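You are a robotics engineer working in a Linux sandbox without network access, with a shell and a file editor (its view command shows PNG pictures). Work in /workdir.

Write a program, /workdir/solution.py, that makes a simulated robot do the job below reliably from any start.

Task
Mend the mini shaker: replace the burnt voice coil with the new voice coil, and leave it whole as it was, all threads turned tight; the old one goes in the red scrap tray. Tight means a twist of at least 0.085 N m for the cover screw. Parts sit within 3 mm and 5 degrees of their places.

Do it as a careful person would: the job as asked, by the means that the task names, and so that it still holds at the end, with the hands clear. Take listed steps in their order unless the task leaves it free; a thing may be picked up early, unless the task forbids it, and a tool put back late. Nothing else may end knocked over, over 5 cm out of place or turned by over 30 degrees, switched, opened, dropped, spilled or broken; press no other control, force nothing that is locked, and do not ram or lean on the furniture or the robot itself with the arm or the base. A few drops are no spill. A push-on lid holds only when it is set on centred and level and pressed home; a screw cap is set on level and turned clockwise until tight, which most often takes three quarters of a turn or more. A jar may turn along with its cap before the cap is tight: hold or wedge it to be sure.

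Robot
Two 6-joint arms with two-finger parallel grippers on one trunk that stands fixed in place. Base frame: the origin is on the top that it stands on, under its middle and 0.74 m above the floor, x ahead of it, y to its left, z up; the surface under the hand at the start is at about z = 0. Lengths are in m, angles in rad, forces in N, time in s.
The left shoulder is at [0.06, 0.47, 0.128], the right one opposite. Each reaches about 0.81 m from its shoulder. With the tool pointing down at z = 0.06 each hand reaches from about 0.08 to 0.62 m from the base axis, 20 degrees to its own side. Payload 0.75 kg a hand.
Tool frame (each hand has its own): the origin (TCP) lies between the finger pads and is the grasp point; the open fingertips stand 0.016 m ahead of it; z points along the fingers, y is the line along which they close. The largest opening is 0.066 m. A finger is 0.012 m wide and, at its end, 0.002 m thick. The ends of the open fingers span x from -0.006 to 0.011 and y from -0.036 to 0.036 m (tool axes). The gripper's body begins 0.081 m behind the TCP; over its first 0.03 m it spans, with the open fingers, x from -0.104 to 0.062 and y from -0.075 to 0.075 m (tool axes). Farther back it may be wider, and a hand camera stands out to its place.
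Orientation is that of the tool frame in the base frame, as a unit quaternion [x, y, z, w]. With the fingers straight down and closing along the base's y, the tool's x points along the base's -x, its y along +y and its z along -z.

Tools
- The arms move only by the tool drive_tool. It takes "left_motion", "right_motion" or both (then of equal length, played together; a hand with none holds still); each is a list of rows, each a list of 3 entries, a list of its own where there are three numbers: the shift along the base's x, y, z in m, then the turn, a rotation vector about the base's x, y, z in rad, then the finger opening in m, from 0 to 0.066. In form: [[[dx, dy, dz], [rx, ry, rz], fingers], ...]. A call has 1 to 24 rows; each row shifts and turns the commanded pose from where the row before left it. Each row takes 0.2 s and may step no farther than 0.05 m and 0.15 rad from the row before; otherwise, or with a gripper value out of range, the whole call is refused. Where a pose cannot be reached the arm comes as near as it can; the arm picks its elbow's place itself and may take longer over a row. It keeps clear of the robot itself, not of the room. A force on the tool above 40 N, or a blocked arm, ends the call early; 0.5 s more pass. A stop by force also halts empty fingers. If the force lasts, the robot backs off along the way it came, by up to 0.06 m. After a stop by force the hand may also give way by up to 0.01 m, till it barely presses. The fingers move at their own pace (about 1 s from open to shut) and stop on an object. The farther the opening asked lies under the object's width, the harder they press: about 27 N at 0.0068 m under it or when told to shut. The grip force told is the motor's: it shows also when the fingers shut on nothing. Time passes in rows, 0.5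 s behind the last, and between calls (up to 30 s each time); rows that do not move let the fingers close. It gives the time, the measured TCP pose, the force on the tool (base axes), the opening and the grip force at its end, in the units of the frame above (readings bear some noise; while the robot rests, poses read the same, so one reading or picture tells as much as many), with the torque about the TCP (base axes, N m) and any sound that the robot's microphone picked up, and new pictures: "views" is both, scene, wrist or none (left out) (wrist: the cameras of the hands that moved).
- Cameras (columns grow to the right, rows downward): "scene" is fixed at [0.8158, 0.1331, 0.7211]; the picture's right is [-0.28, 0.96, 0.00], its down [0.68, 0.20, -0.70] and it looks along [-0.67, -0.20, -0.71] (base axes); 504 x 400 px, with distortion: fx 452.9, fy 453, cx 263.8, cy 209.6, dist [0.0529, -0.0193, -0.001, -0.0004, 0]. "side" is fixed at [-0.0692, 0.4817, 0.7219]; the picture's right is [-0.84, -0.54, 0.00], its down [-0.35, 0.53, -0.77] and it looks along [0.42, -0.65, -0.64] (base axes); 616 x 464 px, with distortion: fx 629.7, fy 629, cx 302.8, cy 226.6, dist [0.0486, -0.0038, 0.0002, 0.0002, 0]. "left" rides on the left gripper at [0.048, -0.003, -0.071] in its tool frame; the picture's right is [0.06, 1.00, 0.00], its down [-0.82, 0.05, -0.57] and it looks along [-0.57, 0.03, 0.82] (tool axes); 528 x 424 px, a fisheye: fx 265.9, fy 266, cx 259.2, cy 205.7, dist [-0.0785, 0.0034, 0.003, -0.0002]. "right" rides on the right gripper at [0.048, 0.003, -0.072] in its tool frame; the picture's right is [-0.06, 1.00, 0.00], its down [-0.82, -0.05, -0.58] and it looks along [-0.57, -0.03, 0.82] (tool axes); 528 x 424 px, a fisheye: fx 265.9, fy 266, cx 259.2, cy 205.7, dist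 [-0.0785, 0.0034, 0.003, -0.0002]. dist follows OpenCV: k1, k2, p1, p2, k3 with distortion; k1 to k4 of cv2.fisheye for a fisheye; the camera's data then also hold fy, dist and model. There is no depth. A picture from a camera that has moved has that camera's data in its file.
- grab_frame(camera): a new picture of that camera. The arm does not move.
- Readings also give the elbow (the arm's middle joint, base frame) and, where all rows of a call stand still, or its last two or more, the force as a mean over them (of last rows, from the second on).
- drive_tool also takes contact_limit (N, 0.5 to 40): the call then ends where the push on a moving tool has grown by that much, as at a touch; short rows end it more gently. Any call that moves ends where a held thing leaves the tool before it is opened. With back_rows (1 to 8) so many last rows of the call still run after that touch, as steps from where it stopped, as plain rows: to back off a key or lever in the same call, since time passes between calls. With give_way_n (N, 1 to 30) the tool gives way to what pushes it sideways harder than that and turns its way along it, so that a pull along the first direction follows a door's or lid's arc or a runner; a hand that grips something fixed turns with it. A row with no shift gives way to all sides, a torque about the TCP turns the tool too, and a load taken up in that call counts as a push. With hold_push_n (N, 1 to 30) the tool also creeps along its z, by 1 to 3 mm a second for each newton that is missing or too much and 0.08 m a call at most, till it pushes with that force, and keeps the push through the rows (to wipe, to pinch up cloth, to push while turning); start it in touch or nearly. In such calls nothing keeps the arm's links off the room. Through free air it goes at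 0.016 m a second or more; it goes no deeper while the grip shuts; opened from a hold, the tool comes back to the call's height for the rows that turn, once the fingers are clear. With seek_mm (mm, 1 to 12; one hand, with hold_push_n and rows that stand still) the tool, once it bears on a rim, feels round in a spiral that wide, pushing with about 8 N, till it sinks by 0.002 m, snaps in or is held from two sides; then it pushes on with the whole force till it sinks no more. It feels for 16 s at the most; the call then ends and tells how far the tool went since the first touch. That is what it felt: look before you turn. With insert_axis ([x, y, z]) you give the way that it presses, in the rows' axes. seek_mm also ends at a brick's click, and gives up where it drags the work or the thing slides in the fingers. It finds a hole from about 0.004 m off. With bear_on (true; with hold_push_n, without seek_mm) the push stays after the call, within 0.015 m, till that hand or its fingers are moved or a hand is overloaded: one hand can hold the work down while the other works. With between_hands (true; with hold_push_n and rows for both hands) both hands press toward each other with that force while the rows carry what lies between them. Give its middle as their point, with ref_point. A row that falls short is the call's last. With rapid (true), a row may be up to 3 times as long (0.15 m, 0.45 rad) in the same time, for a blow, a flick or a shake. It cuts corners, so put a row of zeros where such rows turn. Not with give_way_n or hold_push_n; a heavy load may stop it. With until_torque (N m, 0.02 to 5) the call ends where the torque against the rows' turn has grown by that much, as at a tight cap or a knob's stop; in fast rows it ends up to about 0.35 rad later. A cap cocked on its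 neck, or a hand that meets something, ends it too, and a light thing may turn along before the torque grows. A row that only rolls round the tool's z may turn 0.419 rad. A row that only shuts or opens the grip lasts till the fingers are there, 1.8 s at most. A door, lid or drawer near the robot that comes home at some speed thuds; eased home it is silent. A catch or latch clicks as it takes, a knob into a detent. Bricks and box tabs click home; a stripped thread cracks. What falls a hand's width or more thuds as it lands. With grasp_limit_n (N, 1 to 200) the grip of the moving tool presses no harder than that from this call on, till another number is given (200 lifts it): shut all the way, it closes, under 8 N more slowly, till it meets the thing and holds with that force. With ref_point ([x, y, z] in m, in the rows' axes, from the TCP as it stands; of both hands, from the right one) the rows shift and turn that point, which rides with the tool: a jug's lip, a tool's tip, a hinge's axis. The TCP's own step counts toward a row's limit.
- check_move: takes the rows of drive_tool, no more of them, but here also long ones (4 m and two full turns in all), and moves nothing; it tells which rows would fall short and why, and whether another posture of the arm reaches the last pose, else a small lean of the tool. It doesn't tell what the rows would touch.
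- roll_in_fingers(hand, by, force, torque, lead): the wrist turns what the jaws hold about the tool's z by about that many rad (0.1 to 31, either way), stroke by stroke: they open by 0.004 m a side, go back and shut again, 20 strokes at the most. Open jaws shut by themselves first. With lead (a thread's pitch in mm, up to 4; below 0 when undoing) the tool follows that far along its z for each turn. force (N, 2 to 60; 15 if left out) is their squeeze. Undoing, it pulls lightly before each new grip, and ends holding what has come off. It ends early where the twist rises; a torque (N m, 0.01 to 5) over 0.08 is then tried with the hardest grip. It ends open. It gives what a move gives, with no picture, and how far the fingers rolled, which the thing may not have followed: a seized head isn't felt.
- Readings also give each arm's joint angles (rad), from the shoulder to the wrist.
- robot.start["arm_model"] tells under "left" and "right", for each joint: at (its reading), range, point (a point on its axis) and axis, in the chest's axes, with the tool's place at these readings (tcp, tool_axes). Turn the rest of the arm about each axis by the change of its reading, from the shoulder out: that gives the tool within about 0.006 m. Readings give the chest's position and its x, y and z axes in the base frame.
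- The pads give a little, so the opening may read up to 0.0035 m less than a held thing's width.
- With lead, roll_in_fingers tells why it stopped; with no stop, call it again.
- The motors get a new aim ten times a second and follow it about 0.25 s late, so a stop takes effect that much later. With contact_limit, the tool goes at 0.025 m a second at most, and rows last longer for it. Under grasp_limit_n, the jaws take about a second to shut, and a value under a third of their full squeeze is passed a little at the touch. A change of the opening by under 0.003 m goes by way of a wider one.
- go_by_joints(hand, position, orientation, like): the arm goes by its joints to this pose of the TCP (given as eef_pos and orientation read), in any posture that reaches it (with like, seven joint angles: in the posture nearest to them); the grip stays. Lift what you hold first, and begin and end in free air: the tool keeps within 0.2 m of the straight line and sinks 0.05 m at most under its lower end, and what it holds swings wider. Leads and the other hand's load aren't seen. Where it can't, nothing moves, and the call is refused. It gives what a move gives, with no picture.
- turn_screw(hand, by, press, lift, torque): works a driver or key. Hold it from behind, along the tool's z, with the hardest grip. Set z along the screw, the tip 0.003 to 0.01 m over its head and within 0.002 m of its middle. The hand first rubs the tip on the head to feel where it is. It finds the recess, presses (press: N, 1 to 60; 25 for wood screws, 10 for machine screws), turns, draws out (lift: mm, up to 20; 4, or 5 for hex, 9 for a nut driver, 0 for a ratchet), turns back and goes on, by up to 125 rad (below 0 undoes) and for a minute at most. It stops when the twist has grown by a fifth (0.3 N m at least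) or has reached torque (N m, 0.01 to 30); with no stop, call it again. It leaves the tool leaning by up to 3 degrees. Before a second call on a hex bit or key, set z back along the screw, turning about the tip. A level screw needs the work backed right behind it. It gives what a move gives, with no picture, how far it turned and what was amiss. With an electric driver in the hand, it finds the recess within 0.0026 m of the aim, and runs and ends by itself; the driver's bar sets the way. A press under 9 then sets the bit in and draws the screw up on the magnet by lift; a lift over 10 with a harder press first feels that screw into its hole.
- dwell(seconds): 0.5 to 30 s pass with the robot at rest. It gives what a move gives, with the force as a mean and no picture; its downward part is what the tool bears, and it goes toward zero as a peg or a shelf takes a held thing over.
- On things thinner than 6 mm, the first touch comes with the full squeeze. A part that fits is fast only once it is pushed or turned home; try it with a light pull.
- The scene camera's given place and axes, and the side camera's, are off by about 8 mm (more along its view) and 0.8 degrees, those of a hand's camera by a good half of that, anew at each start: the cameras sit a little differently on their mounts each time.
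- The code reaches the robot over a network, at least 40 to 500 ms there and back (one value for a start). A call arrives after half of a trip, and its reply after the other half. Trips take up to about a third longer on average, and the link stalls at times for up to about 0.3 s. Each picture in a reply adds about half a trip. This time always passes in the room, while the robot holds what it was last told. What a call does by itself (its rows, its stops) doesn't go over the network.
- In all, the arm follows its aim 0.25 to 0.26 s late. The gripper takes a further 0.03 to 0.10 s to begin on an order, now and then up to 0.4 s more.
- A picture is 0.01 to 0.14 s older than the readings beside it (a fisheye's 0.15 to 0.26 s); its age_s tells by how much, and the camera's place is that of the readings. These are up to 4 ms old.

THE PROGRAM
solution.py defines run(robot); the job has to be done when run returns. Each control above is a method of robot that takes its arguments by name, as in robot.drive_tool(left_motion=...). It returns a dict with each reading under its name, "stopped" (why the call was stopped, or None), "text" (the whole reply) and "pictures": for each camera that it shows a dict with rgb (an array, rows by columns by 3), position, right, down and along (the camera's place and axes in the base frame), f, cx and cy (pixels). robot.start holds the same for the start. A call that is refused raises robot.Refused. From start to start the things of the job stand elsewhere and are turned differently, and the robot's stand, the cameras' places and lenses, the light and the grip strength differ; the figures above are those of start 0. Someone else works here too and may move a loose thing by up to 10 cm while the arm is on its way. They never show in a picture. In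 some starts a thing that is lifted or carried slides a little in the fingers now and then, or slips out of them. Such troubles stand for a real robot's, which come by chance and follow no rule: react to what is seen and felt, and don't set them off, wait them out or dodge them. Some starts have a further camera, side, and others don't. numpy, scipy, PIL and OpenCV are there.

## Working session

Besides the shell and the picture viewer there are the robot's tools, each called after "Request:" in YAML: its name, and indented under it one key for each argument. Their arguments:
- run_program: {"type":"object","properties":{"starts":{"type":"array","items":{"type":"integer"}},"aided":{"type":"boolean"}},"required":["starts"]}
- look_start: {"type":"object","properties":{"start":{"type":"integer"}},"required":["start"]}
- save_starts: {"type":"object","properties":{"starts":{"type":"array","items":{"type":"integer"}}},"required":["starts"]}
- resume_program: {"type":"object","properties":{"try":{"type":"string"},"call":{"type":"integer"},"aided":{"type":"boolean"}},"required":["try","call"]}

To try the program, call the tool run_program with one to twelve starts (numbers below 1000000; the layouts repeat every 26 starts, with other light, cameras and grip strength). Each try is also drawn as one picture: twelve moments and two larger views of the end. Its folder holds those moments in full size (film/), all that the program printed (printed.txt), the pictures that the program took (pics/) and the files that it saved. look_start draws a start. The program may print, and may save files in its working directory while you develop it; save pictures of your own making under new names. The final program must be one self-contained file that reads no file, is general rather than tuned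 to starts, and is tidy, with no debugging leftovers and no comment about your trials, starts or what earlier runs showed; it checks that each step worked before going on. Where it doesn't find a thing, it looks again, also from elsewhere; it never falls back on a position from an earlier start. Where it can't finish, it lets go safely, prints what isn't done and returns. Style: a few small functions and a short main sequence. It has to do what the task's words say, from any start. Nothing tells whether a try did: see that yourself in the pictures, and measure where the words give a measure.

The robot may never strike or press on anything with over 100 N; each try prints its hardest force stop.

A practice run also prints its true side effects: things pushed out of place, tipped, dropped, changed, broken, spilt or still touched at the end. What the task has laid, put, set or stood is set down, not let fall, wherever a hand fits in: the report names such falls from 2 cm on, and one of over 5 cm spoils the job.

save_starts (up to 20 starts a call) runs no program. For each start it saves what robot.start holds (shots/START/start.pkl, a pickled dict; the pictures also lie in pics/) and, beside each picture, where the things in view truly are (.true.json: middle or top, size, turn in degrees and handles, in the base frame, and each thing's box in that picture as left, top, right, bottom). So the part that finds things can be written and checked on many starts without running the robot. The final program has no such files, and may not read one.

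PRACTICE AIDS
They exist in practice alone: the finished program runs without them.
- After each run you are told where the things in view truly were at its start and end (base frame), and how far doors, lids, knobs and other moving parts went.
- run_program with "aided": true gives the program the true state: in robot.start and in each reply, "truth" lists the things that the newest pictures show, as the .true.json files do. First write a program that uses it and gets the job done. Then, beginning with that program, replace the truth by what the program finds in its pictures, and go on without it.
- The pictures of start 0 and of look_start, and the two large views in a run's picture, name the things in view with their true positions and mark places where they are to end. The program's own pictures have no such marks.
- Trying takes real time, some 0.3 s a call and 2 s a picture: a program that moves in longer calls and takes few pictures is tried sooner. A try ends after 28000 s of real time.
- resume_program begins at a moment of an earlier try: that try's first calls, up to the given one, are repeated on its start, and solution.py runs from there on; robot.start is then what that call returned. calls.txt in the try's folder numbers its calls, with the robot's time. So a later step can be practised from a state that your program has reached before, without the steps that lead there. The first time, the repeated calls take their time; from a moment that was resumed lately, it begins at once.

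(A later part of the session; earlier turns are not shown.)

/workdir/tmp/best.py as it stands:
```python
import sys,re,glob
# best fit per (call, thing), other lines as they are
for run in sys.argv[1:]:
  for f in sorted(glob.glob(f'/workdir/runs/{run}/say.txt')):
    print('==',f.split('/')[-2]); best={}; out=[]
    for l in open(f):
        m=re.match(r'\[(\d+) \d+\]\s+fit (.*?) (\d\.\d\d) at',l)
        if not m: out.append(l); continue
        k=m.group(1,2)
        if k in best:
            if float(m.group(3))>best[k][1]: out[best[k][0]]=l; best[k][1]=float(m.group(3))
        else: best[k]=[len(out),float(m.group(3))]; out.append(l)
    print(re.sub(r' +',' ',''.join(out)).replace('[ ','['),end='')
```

```bash
cd /workdir && python3 tmp/best.py 025_start3 025_start5 | cut -c1-130; for s in 2 8; do grep -h 'FOUND\|END\|Trouble' runs/025_start$s/say.txt; done
```

```text
== 025_start3
[6 8] fit shaker 0.30 at [328.1 -110. 21.9] yaw 126 tilt 12.0 moved [-4.6 40.5 -16.1 11.1 -4.4 6.9]
[13 22] fit shaker 0.09 at [276.6 476.2 40.4] yaw 44 tilt 2.1 moved [13.2 1.8 2.4 2.1 -0.4 -1.1]
[15 25] fit shaker 0.16 at [317.2 478.8 41.9] yaw 85 tilt 3.2 moved [8. 5.2 3.9 -3.2 0.4 9.5]
[17 30] fit shaker 0.71 at [323.3 -111.5 35.9] yaw 129 tilt 0.9 moved [1.4 -24.7 -2.1 -0.6 0.6 -6.3]
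[20 38] fit shaker 0.96 at [325.9 -97.4 39.1] yaw 125 tilt 2.8 moved [-2.2 14. 1.1 0.5 -2.7 4.7]
[22 42] fit shaker 0.83 at [308.4 -101.7 38.1] yaw 125 tilt 1.4 moved [0.7 0.2 0.1 1.3 0.4 -0.1]
[24 47] fit shaker 0.96 at [307. -101.8 38.2] yaw 126 tilt 0.4 moved [-1.5 1.4 0.2 0.4 -0.2 0.2]
[27 54] fit shaker 0.93 at [306.3 -103. 38.1] yaw 127 tilt 0.5 moved [-1. -0.3 0.1 -0.2 0.4 -0. ]
[29 58] fit shaker 0.95 at [307. -102.6 37.8] yaw 127 tilt 0.1 moved [-0.3 0.2 -0.2 -0.1 -0. 0.1]
[32 66] fit shaker 0.78 at [315.6 -107.3 37.9] yaw 129 tilt 0.5 moved [7.1 -14.5 -0.1 -0.5 0.3 -6.1]
[34 69] fit shaker 0.86 at [307.3 -104.2 37.1] yaw 127 tilt 0.7 moved [0.4 -1.6 -0.9 -0.7 0.1 -0.1]
[36 73] fit shaker 0.83 at [305.9 -101.3 39.5] yaw 127 tilt 0.9 moved [-1. 1.2 1.5 0.9 0.4 0.1]
[39 80] fit shaker 0.83 at [305.2 -103.8 38.1] yaw 127 tilt 0.6 moved [-1.8 -1.2 0.1 -0.2 0.5 -0.3]
[41 84] fit shaker 0.84 at [307.1 -103. 38.5] yaw 127 tilt 0.1 moved [0.2 -0.4 0.5 -0.1 -0. -0. ]
[41 84] right [-0.07 3.59 -1.65 26.9 40.07 -39.66] [0. 0. 0. 0. 0. 0.] [-5.2 3.1 -2.1 0.4 -0.1 0.5]
[41 84] left [0.63 -2.45 5.28 -5.58 -2.89 -22.46] [-8.6 6.9 0. 0. 0. -0.5] [3.8 -1.8 -1.7 -0.4 -0.3 -0.1]
[44 90] fit hex key 1.00 at [310.2 -363.2 55.3] yaw 5 tilt 0.4 moved [2.4 0.1 0.3 -0.4 0.2 4.5]
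[44 90] fit new coil 0.58 at [358.1 -347.8 11.7] yaw -178 tilt 102.9 moved [-1.6 3.4 -0.7 -0. -0.1 2. ]
[46 93] fit new coil 0.70 at [308.3 -183.7 10.1] yaw 99 tilt 102.5 moved [1.1 -3.7 -2.3 0.3 -0. -6.1]
[50 100] fit scrap tray 0.91 at [233.2 81.4 10.2] yaw 7 tilt 1.2 moved [5.9 0.2 -4.8 1.2 -0.3 6.8]
[59 114] KEPT surveyed 59
[62 121] fit hex key 1.00 at [310.4 -360.8 54.9] yaw 5 tilt 0.1 moved [0.2 2.4 -0.5 0.3 -0.1 0.7]
[62 121] FOUND hex key [310.42 -360.76 54.85] [5.23 0.1 ]
[64 125] STOPPED stopped in row 5 (right hand): the force on the tool passed its limit at 40 N (the readings are from after the st
[65 125] fit new coil 0.54 at [309.8 -184.4 12.6] yaw 96 tilt 101.1 moved [0.8 -1.4 0.2 1.7 0.2 -9.4]
[68 131] STOPPED stopped in row 6 (right hand): the force on the tool passed its limit at 50 N (the readings are from after the st
[69 131] fit new coil 0.50 at [308.3 -184.9 13.8] yaw 97 tilt 102.2 moved [1.3 -3.4 1.4 0.7 0. -8. ]
[72 139] STOPPED stopped in row 6 (right hand): the force on the tool passed its limit at 46 N (the readings are from after the st
[73 139] fit new coil 0.48 at [309.5 -184.9 12.5] yaw 93 tilt 102.8 moved [0. -2.1 0.1 0. 0. 2.8]
[76 144] fit new coil 0.40 at [362.7 -345.9 12.9] yaw -177 tilt 102.8 moved [2.1 4.8 0.5 -0. 0. 2.8]
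[78 147] fit new coil 0.66 at [309.1 -183.4 10.4] yaw 95 tilt 102.8 moved [-0. -4.1 -2. 0. 0.1 4.9]
[80 152] STOPPED stopped in row 6 (right hand): the force on the tool passed its limit at 54 N (the readings are from after the st
[81 152] fit new coil 0.51 at [309.2 -184.8 10.2] yaw 95 tilt 101.7 moved [0.2 -1.4 -0.2 1.1 0.1 -0.2]
[84 158] STOPPED stopped in row 6 (right hand): the force on the tool passed its limit at 46 N (the readings are from after the st
[85 158] fit new coil 0.50 at [308.1 -185.1 12.6] yaw 96 tilt 102.8 moved [-0.9 -1.8 2.2 0. 0. 1.5]
[88 165] fit new coil 0.41 at [308.4 -186.4 12.6] yaw 96 tilt 102.6 moved [0.9 -1.3 0.2 0.2 -0.1 -8.6]
[90 168] fit new coil 0.46 at [308.3 -185. 14.2] yaw 93 tilt 101.2 moved [0.2 -0.3 1.7 1.7 0.1 -12.4]
[93 174] fit new coil 0.07 at [172.4 103.7 11.7] yaw -90 tilt 102.8 moved [-0.1 2. -0.7 -0.1 -0. 0.1]
[97 180] fit new coil 0.67 at [319.4 -202.7 10.9] yaw -77 tilt 102.4 moved [7.1 4.1 -1.5 -0.4 -0.1 -1.7]
[101 188] fit new coil 0.53 at [308.6 -181.5 11.2] yaw 94 tilt 102.3 moved [-1.1 8.9 -1.2 0.6 0.1 4.4]
[105 195] fit new coil 0.55 at [179.5 48.9 18.1] yaw 107 tilt 103.1 moved [0.7 5.3 5.7 -0.2 -0. 1.5]
[109 205] Traceback (most recent call last):
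 File "solution.py", line 966, in run
 try: main(Spy(robot))
 ~~~~^^^^^^^^^^^^
 File "solution.py", line 977, in run
 b.find(t); say('FOUND', t.name, t.point()*1e3, np.degrees([yaw_of(t.at), t.tilt]))
 ~~~~~~^^^
 File "solution.py", line 868, in find
 raise Trouble(f"the {thing.name} can't be found")
<run_path>.Trouble: the new coil can't be found

[109 205] END cpu 22
== 025_start5
[6 8] fit shaker 0.77 at [365.6 -151.5 36.6] yaw 78 tilt 2.7 moved [1.2 -3.3 -1.4 2. 1.8 2.5]
[8 13] fit shaker 0.99 at [353.1 -157. 40.6] yaw 78 tilt 2.2 moved [2.1 -0.8 2.6 1.2 1.8 2.7]
[10 16] fit shaker 0.86 at [366.9 -163. 36.5] yaw 78 tilt 1.5 moved [-0.1 0.6 -1.5 1.3 0.7 0.3]
[12 21] fit shaker 0.99 at [366.8 -161.6 38.2] yaw 80 tilt 0.2 moved [-1.4 0.7 0.2 0.2 0.1 0.1]
[15 28] fit shaker 0.97 at [367.4 -163.3 37.8] yaw 80 tilt 0.4 moved [-0.6 -1.2 -0.2 -0.3 0.2 -0. ]
[17 32] fit shaker 0.97 at [367.5 -161.7 38.1] yaw 80 tilt 0.1 moved [-0.2 0.5 0.1 -0.1 -0. 0.1]
[20 41] fit shaker 0.38 at [345.3 -128. 32.3] yaw 91 tilt 10.8 moved [6.9 -11.4 -5.7 -9.4 -5.4 15.6]
[22 44] fit shaker 0.22 at [346.6 -140.6 25.1] yaw 88 tilt 9.3 moved [9.2 -2.9 -12.9 -4.8 -8. -2.1]
[24 49] fit shaker 0.86 at [349.9 -154.3 30.3] yaw 87 tilt 6.6 moved [14.5 -1.5 -7.7 -2.4 6.2 -3.2]
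[27 58] fit shaker 0.88 at [369.5 -162.3 44.4] yaw 80 tilt 0.8 moved [2. -0.4 6.4 -0.8 0. -0.1]
[30 63] fit shaker 0.93 at [367. -162.8 41.8] yaw 80 tilt 0.0 moved [-0.4 -0.9 3.8 0. -0. -0.1]
[33 66] fit shaker 0.84 at [372.6 -159.5 36.9] yaw 81 tilt 0.3 moved [5.1 2.4 -1.1 0.1 -0.3 0.6]
[35 68] fit shaker 0.91 at [368.5 -162.1 36.5] yaw 80 tilt 0.3 moved [1. -0.2 -1.5 -0.3 -0.1 0.1]
[35 68] right [0.23 11.54 -7.99 -36.65 -12.66 -48.27] [0. 0. 0. 0. 0. 0.] [2.8 -1.8 -4.8 -0.4 -0.6 -0.1]
[35 68] left [0.08 -1.68 0.97 -67.56 -7.8 -111.48] [-2.2 -5.5 0. 0. 0. -1.6] [-4.1 2. -4.2 0.1 -0.5 -0.7]
[38 75] fit hex key 1.00 at [363.9 -434.9 56.8] yaw 179 tilt 0.2 moved [3.6 0.1 1.8 -0.2 0.1 13.8]
[38 75] fit new coil 0.73 at [433.2 -451.7 11.5] yaw 178 tilt 102.8 moved [-1.9 -3.2 -0.9 0. 0. -1.6]
[42 82] fit scrap tray 0.86 at [391.8 266.4 11.2] yaw 103 tilt 1.0 moved [-5.9 7.7 -3.8 1. 0. 13.3]
[53 100] KEPT surveyed 53
[56 107] fit hex key 1.00 at [364.6 -434.3 54. ] yaw 179 tilt 0.0 moved [0.8 0.6 -2.8 0.2 -0.1 -0. ]
[56 107] FOUND hex key [364.65 -434.26 54.05] [178.78 0.04]
[59 110] fit new coil 0.00 at [433.2 -451.7 11.5] yaw 178 tilt 102.8 moved [0. 0. 0. 0. 0. 0.]
[63 117] fit new coil 0.00 at [433.2 -451.7 11.5] yaw 178 tilt 102.8 moved [-0. 0. 0. -0. -0. 0.]
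[67 126] fit new coil 0.00 at [433.2 -451.7 11.5] yaw 178 tilt 102.8 moved [0. 0. 0. 0. -0. -0.]
[70 131] fit new coil 0.41 at [433.1 -450.8 11.6] yaw 166 tilt 102.8 moved [-1.7 4.8 -0.8 -0. 0. 0.6]
[72 134] fit new coil 0.98 at [369.2 -53.6 29.2] yaw 0 tilt 0.3 moved [1.2 -2.1 -0.8 -0.1 0.3 -0. ]
[75 140] fit new coil 0.94 at [369.5 -49.1 32.8] yaw -0 tilt 0.7 moved [0.3 4.5 3.5 0.6 -0.7 -0. ]
[75 140] FOUND new coil [369.46 -49.06 32.76] [-0.03 0.68]
[80 150] fit scrap tray 0.46 at [388.5 262.3 15.4] yaw 103 tilt 0.3 moved [-3.3 -4.1 4.2 -0.9 0.2 0.1]
[84 156] fit scrap tray 0.47 at [388.1 262.2 15.4] yaw 103 tilt 0.6 moved [-3.7 -4.2 4.3 -0.6 0.4 0.2]
[88 164] fit scrap tray 0.45 at [388.7 262. 15.4] yaw 103 tilt 0.1 moved [-3.1 -4.5 4.2 -1.1 -0.1 0.1]
[93 173] fit scrap tray 0.89 at [387.1 261.6 14.7] yaw 103 tilt 0.4 moved [2.5 -1.7 -0.3 -0.2 -0.4 13.3]
[96 178] fit scrap tray 0.46 at [387.8 262. 15.3] yaw 103 tilt 0.3 moved [0.7 0.5 0.6 0. 0.7 0.1]
[100 184] fit scrap tray 0.53 at [388.2 262.6 15.8] yaw 104 tilt 0.8 moved [0.6 0.7 0.8 -0.6 -0.5 -16.4]
[103 189] fit scrap tray 0.89 at [388.3 264.8 14.1] yaw 103 tilt 1.7 moved [-0.1 -0.7 -0.9 1.7 -0.1 -1.5]
[106 195] fit scrap tray 0.46 at [388. 261.5 15.2] yaw 103 tilt 0.3 moved [-0.5 0.3 0.2 -0.1 0.3 -2.1]
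[110 201] fit scrap tray 0.52 at [388. 261.4 15.7] yaw 103 tilt 1.6 moved [-0.3 -3.4 1.6 -0.2 0.6 -0.5]
[113 207] fit scrap tray 0.63 at [407.3 253.5 15.4] yaw 14 tilt 0.9 moved [1.2 10.8 0.4 0.9 -0.3 -1.3]
[116 213] fit scrap tray 0.46 at [388.5 262.2 15.8] yaw 103 tilt 0.3 moved [-4.7 3.8 0.8 0.1 0.3 -1.6]
[120 219] fit scrap tray 0.51 at [387.1 262. 16.5] yaw 103 tilt 0.9 moved [-0.3 1.1 1.5 0.4 -0.8 -16.6]
[128 232] fit scrap tray 0.87 at [391.4 266.2 11.4] yaw 103 tilt 0.9 moved [-6.3 8.3 -3.6 0.9 0.2 13.3]
[132 240] fit scrap tray 0.46 at [388.5 262.3 15.3] yaw 103 tilt 0.3 moved [-2.9 -3.9 3.9 -0.7 0.1 0.1]
[136 247] fit scrap tray 0.47 at [388.1 262.1 15.2] yaw 103 tilt 0.6 moved [-3.3 -4.1 3.9 -0.5 0.2 0.2]
[140 256] Traceback (most recent call last):
 File "solution.py", line 966, in run
 try: main(Spy(robot))
 ~~~~^^^^^^^^^^^^
 File "solution.py", line 977, in run
 b.find(t); say('FOUND', t.name, t.point()*1e3, np.degrees([yaw_of(t.at), t.tilt]))
 ~~~~~~^^^
 File "solution.py", line 868, in find
 raise Trouble(f"the {thing.name} can't be found")
<run_path>.Trouble: the scrap tray can't be found

[140 256] END cpu 24
[48 110] FOUND hex key [ 383.7  -379.22   54.04] [3.51 0.22]
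[55 124] FOUND new coil [ 224.11 -281.37   12.83] [170.04 103.12]
    b.find(t); say('FOUND', t.name, t.point()*1e3, np.degrees([yaw_of(t.at), t.tilt]))
    raise Trouble(f"the {thing.name} can't be found")
<run_path>.Trouble: the scrap tray can't be found
[102 218] END cpu 16
[50 97] FOUND hex key [ 336.98 -390.01   55.48] [-6.47  0.32]
[53 100] FOUND new coil [ 348.25 -278.81   39.29] [0.04 0.3 ]
    b.find(t); say('FOUND', t.name, t.point()*1e3, np.degrees([yaw_of(t.at), t.tilt]))
    raise Trouble(f"the {thing.name} can't be found")
<run_path>.Trouble: the scrap tray can't be found
[108 197] END cpu 17
```

```bash
cd /workdir && cat b.sh && wc -l src/*.py && cat src/kin.py src/vis.py
```

```text
#!/bin/bash
cd /workdir/src; cat kin.py vis.py models.py hand.py bench.py $(ls carry.py screws.py main.py 2>/dev/null) dev.py "$@" > ../solution.py; python3 -m py_compile ../solution.py
  182 src/bench.py
   69 src/dev.py
  210 src/hand.py
  115 src/kin.py
  142 src/models.py
    8 src/t1.py
  252 src/vis.py
  978 total
import cv2
import numpy as np
from scipy import ndimage
from scipy.optimize import least_squares
from scipy.spatial import ConvexHull
from scipy.spatial.transform import Rotation

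# ---------------------------------------------------------------- rigid motions

UP = np.array([0.0, 0.0, 1.0])


def rot(vector):
    return Rotation.from_rotvec(vector).as_matrix()


def rotvec(matrix):
    return Rotation.from_matrix(matrix[:3, :3]).as_rotvec()


def pose(position=(0, 0, 0), turn=np.eye(3)):
    frame = np.eye(4)
    frame[:3, :3], frame[:3, 3] = turn, position
    return frame


def inv(frame):
    return pose(-frame[:3, :3].T @ frame[:3, 3], frame[:3, :3].T)


def apply(frame, points):
    return np.asarray(points, float) @ frame[:3, :3].T + frame[:3, 3]


def nudge(frame, step):
    """The frame shifted by step[:3] and turned about its origin by step[3:], in the outer axes."""
    return pose(frame[:3, 3] + step[:3], rot(step[3:]) @ frame[:3, :3])


def gap(target, frame):
    """The step that nudges frame onto target."""
    return np.r_[target[:3, 3] - frame[:3, 3], rotvec(target[:3, :3] @ frame[:3, :3].T)]


def raised(frame, height):
    return pose(UP * height) @ frame


def turned(frame, pivot, turn):
    """The frame turned about a point by a rotation vector."""
    return pose(pivot, rot(turn)) @ pose(-np.asarray(pivot)) @ frame


def upright(position, yaw=0.0):
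    return pose(position, rot(UP * yaw))


def hanging(position, yaw=0.0, pitch=0.0):
    """A tool pose with the fingers down; pitch swings the fingertips away from the camera's side."""
    return pose(position, rot(UP * yaw) @ rot([0, np.pi - pitch, 0]))


def yaw_of(frame):
    return np.arctan2(-frame[0, 1], frame[1, 1])


def wrap(angle, period=2 * np.pi):
    return (angle + period / 2) % period - period / 2


def unit(vector):
    return vector / np.maximum(np.linalg.norm(vector, axis=-1, keepdims=True), 1e-12)


class Chain:
    """The kinematics of one arm, from the robot's own description of it."""

    def __init__(self, start, side):
        model = start["arm_model"][side]
        chest = pose(start["chest position"])
        self.used = [i for i, (low, high) in enumerate(model["range"]) if high > low]
        self.zero = np.array(model["at"])[self.used]
        self.limits = np.array(model["range"])[self.used]
        self.points = apply(chest, np.array(model["point"])[self.used])
        self.axes = unit(np.array(model["axis"])[self.used])
        self.tool = chest @ pose(model["tcp"], Rotation.from_matrix(np.array(model["tool_axes"]).T).as_matrix())
        self.shoulder = self.points[1]

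    def links(self, q):
        """The tool's pose, and each joint's point and axis."""
        frame, points, axes = np.eye(4), [], []
        for point, axis, turn in zip(self.points, self.axes, rot(self.axes * (q - self.zero)[:, None])):
            points.append(apply(frame, point))
            axes.append(frame[:3, :3] @ axis)
            frame = frame @ pose(point - turn @ point, turn)
        return frame @ self.tool, np.array(points), np.array(axes)

    def forward(self, q):
        return self.links(q)[0]

    def jacobian(self, q):
        tool, points, axes = self.links(q)
        return tool, np.vstack([np.cross(axes, tool[:3, 3] - points).T, axes.T])

    def inverse(self, target, seed):
        """The joint angles near seed that reach target, the joints' limits aside; or None."""
        q = np.array(seed, float)
        for _ in range(40):
            tool, jacobian = self.jacobian(q)
            error = gap(target, tool)
            if np.abs(error).max() < 2e-6:
                return q
            step = np.linalg.solve(jacobian.T @ jacobian + 1e-6 * np.eye(6), jacobian.T @ error)
            q += step * min(1.0, 0.4 / np.abs(step).max())
        return None


# ---------------------------------------------------------------- pictures

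MAT = (0.55, 0.65, 0.55)  # every picture is scaled so that the bench mat has this colour
CONTRAST = np.array([[0.4, 0.4, 0.4], [-1.2, 2.4, -1.2], [0.8, 0.0, -0.8]])  # brightness, greenness, warmth


def mat_colour(rgb):
    lit = rgb[rgb[..., 1] > 0.2]
    green = lit[:, 1] / np.maximum(lit[:, ::2].max(1), 0.05)
    return np.median(lit[np.abs(green - np.percentile(green, 85)) < 0.04], axis=0)


class View:
    """One picture of a hand's fisheye camera; frame is the camera's pose in the base frame."""

    def __init__(self, picture):
        raw = np.asarray(picture["rgb"])[:, :, :3].astype(np.float32) / 255
        self.rgb = raw * (MAT / mat_colour(cv2.blur(raw, (5, 5))[::3, ::3])).astype(np.float32)
        self.glare = (raw[..., 1] > 0.97) & (raw.min(2) > 0.8)
        axes = np.array([picture["right"], picture["down"], picture["along"]], float).T
        self.frame = self.told = pose(picture["position"], Rotation.from_matrix(axes).as_matrix())
        self.focal = np.array([picture["f"], picture.get("fy", picture["f"])])
        self.centre = np.array([picture["cx"], picture["cy"]])
        self.dist = np.array(picture.get("dist", np.zeros(4)), float)
        rows, columns = np.indices(self.glare.shape)
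        self.hidden = np.hypot(columns - self.centre[0], rows - self.centre[1]) > 0.97 * self.focal[0]

    def bend(self, angle):
        return angle * (1 + sum(k * angle ** (2 * i + 2) for i, k in enumerate(self.dist)))

    def pixels(self, points):
        """Where points given in the camera's own axes show."""
        aside = np.maximum(np.hypot(points[..., 0], points[..., 1]), 1e-9)
        radius = self.bend(np.minimum(np.arctan2(aside, points[..., 2]), 1.6))
        return points[..., :2] * (radius / aside)[..., None] * self.focal + self.centre

    def project(self, points):
        return self.pixels(apply(inv(self.frame), points))

    def rays(self, pixels):
        """The directions of pixels in the camera's own axes."""
        flat = (np.asarray(pixels, float) - self.centre) / self.focal
        radius = np.maximum(np.linalg.norm(flat, axis=-1), 1e-9)
        table = np.linspace(0, 1.6, 800)
        angle = np.interp(radius, self.bend(table), table)
        return np.concatenate([flat * (np.sin(angle) / radius)[..., None], np.cos(angle)[..., None]], -1)

    def on_level(self, pixels, height):
        """Where the rays of pixels meet the level plane at that height."""
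        rays = self.rays(pixels) @ self.frame[:3, :3].T
        reach = (height - self.frame[2, 3]) / np.minimum(rays[..., 2], -0.02)
        return self.frame[:3, 3] + rays * reach[..., None]

    def sample(self, pixels, image=None):
        image = self.rgb if image is None else image
        flat = np.asarray(pixels, np.float32).reshape(-1, 2)
        planes = image.reshape(image.shape[:2] + (-1,))
        values = [ndimage.map_coordinates(planes[..., i], flat[:, ::-1].T, order=1, mode="nearest")
                  for i in range(planes.shape[2])]
        return np.stack(values, -1).reshape(np.shape(pixels)[:-1] + image.shape[2:])

    def shows(self, pixels):
        column, row = np.moveaxis(np.round(pixels).astype(int), -1, 0)
        height, width = self.hidden.shape
        inside = (column > 0) & (column < width - 1) & (row > 0) & (row < height - 1)
        return inside & ~self.hidden[row.clip(0, height - 1), column.clip(0, width - 1)]


# ---------------------------------------------------------------- models and their fit to a picture


class Drum:
    """An upright cylinder of a model, with a bore if it is a ring; tones are (top, side, bore's wall)."""

    def __init__(self, x, y, radius, low, high, tones, bore=0.0):
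        self.middle, self.radius, self.bore = np.array([x, y]), radius, bore
        self.low, self.high, self.tones = low, high, tones

    def span(self, eye, rays, radius):
        """Where rays enter and leave the endless cylinder of that radius."""
        start = eye[:2] - self.middle
        a = np.maximum((rays[:, :2] ** 2).sum(1), 1e-12)
        b = rays[:, :2] @ start
        square = b * b - a * (start @ start - radius ** 2)
        root = np.sqrt(np.maximum(square, 0))
        return np.where(square > 0, (-b - root) / a, np.inf), np.where(square > 0, (-b + root) / a, -np.inf)

    def hit(self, eye, rays):
        """The distance along each ray, and which of the tones it meets."""
        levels = (np.array([[self.low], [self.high]]) - eye[2]) / np.where(rays[:, 2] == 0, 1e-9, rays[:, 2])
        enter, leave = self.span(eye, rays, self.radius)
        face = (enter > levels.min(0)).astype(int)
        enter, leave = np.maximum(enter, levels.min(0)), np.minimum(leave, levels.max(0))
        if self.bore:
            hole_in, hole_out = self.span(eye, rays, self.bore)
            through = (enter > hole_in) & (enter < hole_out)
            enter, face = np.where(through, hole_out, enter), np.where(through, 2, face)
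        return np.where((enter < leave) & (enter > 0), enter, np.inf), face

    def edges(self, eye, spacing):
        """Points on the rims and outlines, and the direction of the edge at each."""
        points, along = [], []
        for radius in filter(None, (self.radius, self.bore)):
            angles = np.linspace(0, 2 * np.pi, int(np.clip(2 * np.pi * radius / spacing, 16, 100)), endpoint=False)
            out = np.c_[np.cos(angles), np.sin(angles), 0 * angles]
            for height in (self.low, self.high):
                points.append(np.r_[self.middle, height] + radius * out)
                along.append(np.cross(UP, out))
        towards = eye[:2] - self.middle
        count = int((self.high - self.low) / spacing)
        if count and np.hypot(*towards) > 1.1 * self.radius:
            for sign in (-1, 1):
                angle = np.arctan2(towards[1], towards[0]) + sign * np.arccos(self.radius / np.hypot(*towards))
                foot = self.middle + self.radius * np.array([np.cos(angle), np.sin(angle)])
                points.append(np.c_[np.tile(foot, (count, 1)), np.linspace(self.low, self.high, count + 2)[1:-1]])
                along.append(np.tile(UP, (count, 1)))
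        return np.vstack(points), np.vstack(along)


class Slab:
    """An upright box of a model; tones are (top, side)."""

    def __init__(self, x, y, half_x, half_y, low, high, tones, yaw=0.0):
        self.corners = np.array([[x - half_x, y - half_y, low], [x + half_x, y + half_y, high]])
        self.tones, self.turn = tones, rot(UP * yaw)

    def hit(self, eye, rays):
        rays = rays @ self.turn
        walls = (self.corners[:, None] - eye @ self.turn) / np.where(rays == 0, 1e-9, rays)
        enter, leave = walls.min(0).max(1), walls.max(0).min(1)
        return np.where((enter < leave) & (enter > 0), enter, np.inf), (walls.min(0).argmax(1) < 2).astype(int)

    def edges(self, eye, spacing):
        points, along = [], []
        for axis in (0, 1):
            ends = self.corners[:, axis]
            run = np.linspace(*ends, int((ends[1] - ends[0]) / spacing / 2) + 2)[1:-1]
            for across in self.corners[:, 1 - axis]:
                for height in self.corners[:, 2]:
                    line = np.full((len(run), 3), height)
                    line[:, axis], line[:, 1 - axis] = run, across
                    points.append(line)
                    along.append(np.tile(np.eye(3)[axis], (len(run), 1)))
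        return np.vstack(points) @ self.turn.T, np.vstack(along) @ self.turn.T


class Bar:
    """A box of a model with rounded edges, all of one tone."""

    def __init__(self, height, halves, radius, tone):
        self.middle, self.core, self.radius, self.tones = UP * height, np.array(halves) - radius, radius, (tone,)
        ball = unit(np.random.default_rng(0).normal(size=(1500, 3)))
        self.skin = self.middle + self.core * np.sign(ball) + radius * ball

    def hit(self, eye, rays):
        near = self.middle
        for _ in range(20):
            reach = ((near - eye) * rays).sum(1)
            passing = eye + rays * reach[:, None]
            near = np.clip(passing, self.middle - self.core, self.middle + self.core)
        inside = self.radius ** 2 - ((passing - near) ** 2).sum(1)
        return np.where((inside > 0) & (reach > 0), reach - np.sqrt(np.abs(inside)), np.inf), np.zeros(len(rays), int)

    def edges(self, eye, spacing):
        seen = Rotation.align_vectors([UP], [self.middle - eye])[0].apply(self.skin - eye)
        loop = self.skin[ConvexHull(seen[:, :2] / seen[:, 2:]).vertices]
        loop = np.vstack([loop, loop[0]])
        run = np.r_[0, np.cumsum(np.linalg.norm(np.diff(loop, axis=0), axis=1))]
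        stops = np.linspace(0, run[-1], 80, endpoint=False)
        along = lambda ahead: np.array([np.interp(stops + ahead, run, column) for column in loop.T]).T
        return along(0), unit(along(0.0004) - along(-0.0004))


def trace(scene, rays):
    """For rays from the camera into a scene of (solids, pose in the camera's axes): the depth, tone and owner met."""
    depth, owner = np.full(len(rays), np.inf), np.full(len(rays), -1)
    tone = np.tile(MAT, (len(rays), 1))
    for index, (solids, frame) in enumerate(scene):
        eye, local = inv(frame)[:3, 3], rays @ frame[:3, :3]
        for solid in solids:
            reach, face = solid.hit(eye, local)
            nearer = reach < depth
            depth[nearer], owner[nearer] = reach[nearer], index
            tone[nearer] = np.array(solid.tones, float)[face[nearer]]
    return depth, tone, owner


def outline(view, solids, frame, others, spacing=0.002):
    """The model's edges that should show: their points, pixels, normals in the picture and change of tone."""
    parts = [solid.edges(inv(frame)[:3, 3], spacing) for solid in solids]
    points, along = (np.vstack(column) for column in zip(*parts))
    seen = apply(frame, points)
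    pixels = view.pixels(seen)
    normals = unit(view.pixels(apply(frame, points + 1e-4 * along)) - pixels)[:, ::-1] * [1, -1]
    scene = [(solids, frame)] + list(others)
    depth = trace(scene, unit(seen))[0]
    keep = (depth > np.linalg.norm(seen, axis=1) - 0.0008) & view.shows(pixels + 3 * normals) & view.shows(pixels - 3 * normals)
    index = np.flatnonzero(keep)
    probes = pixels[index] + np.array([-2.2, -0.3, 0.3, 2.2])[:, None, None] * normals[index]
    tones = trace(scene, view.rays(probes.reshape(-1, 2)))[1].reshape(4, -1, 3)
    near, across, far = np.linalg.norm(np.diff(tones, axis=0) @ CONTRAST.T, axis=2)
    good = (near + far < 0.25 * across) & (across > 0.2)
    return points[index[good]], pixels[index[good]], normals[index[good]], (tones[2] - tones[1])[good]


def find_edges(view, pixels, normals, change, reach):
    """How far along its normal each edge truly lies, and its strength as a share of the expected one."""
    steps = np.arange(-reach - 2, reach + 2.01, 0.5)
    where = pixels[:, None] + steps[None, :, None] * normals[:, None]
    change = change @ CONTRAST.T
    profile = np.einsum("nsc,nc->ns", view.sample(where) @ CONTRAST.T, change / (change ** 2).sum(1, keepdims=True))
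    slope = ndimage.gaussian_filter1d(profile, 1.4, axis=1, order=1, mode="nearest") * 7
    slope[~view.shows(where)] = 0
    peak = 4 + (np.minimum(slope, 0.9 + 0.1 * slope) * np.exp(-0.35 * (steps / reach) ** 2))[:, 4:-4].argmax(1)
    rows = np.arange(len(peak))
    for _ in range(2):
        peak = np.clip(peak + slope[rows[:, None], peak[:, None] + [-1, 0, 1]].argmax(1) - 1, 1, len(steps) - 2)
    before, at, after = (slope[rows, peak + k] for k in (-1, 0, 1))
    shift = np.clip(0.5 * (before - after) / np.minimum(before - 2 * at + after, -1e-9), -1, 1)
    return steps[peak] + 0.5 * shift, at


def fit_pose(view, solids, frame, spread, centre, riders, others):
    """Fits a model, whose pose in the camera's axes is about frame, to the picture's edges.

    spread tells how far the pose may be off, along and about the axes of centre, a frame within the model.
    The riders move with it and the others stand still; both may hide parts of it. Gives the pose and the share of the expected edges that were found there.
    """
    step = np.zeros(6)
    placed = lambda step: frame @ centre @ pose(step[:3], rot(step[3:])) @ inv(centre)
    prior = np.diag(1 / np.square(spread))
    widest = np.clip(2 * max(spread[:3]) * view.focal[0] / np.linalg.norm((frame @ centre)[:3, 3]), 4, 16)
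    for reach in np.r_[np.geomspace(widest, 2, 3 + int(widest > 8)), 2]:
        scene = others + [(shape, placed(step) @ local) for shape, local in riders]
        points, pixels, normals, change = outline(view, solids, placed(step), scene)
        if len(points) < 12:
            return frame, 0.0
        offset, strength = find_edges(view, pixels, normals, change, reach)
        misfit = lambda step: ((view.pixels(apply(placed(step), points)) - pixels) * normals).sum(1) - offset
        slopes = np.array([(misfit(step + 1e-6 * axis) + offset) / 1e-6 for axis in np.eye(6)]).T
        slopes = np.c_[slopes, -change.mean(1)]
        begin, bloom = step.copy(), 0.0
        for width in np.array([3, 2, 1.4, 1, 1]) * max(0.4, reach / 6):
            residual = slopes @ np.r_[step - begin, bloom] - offset
            weight = (strength > 0.25) / (1 + (residual / width) ** 2) / (2 * width) ** 2
            normal = slopes.T @ (slopes * weight[:, None]) + np.diag(np.r_[np.diag(prior), 1 / 0.3 ** 2])
            pull = slopes.T @ (weight * residual) + np.r_[prior @ step, (bloom - 0.3) / 0.3 ** 2]
            update = np.linalg.solve(normal, pull)
            step, bloom = step - update[:6], bloom - update[6]
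    return placed(step), np.mean((strength > 0.25) & (np.abs(residual) < 0.8))
```

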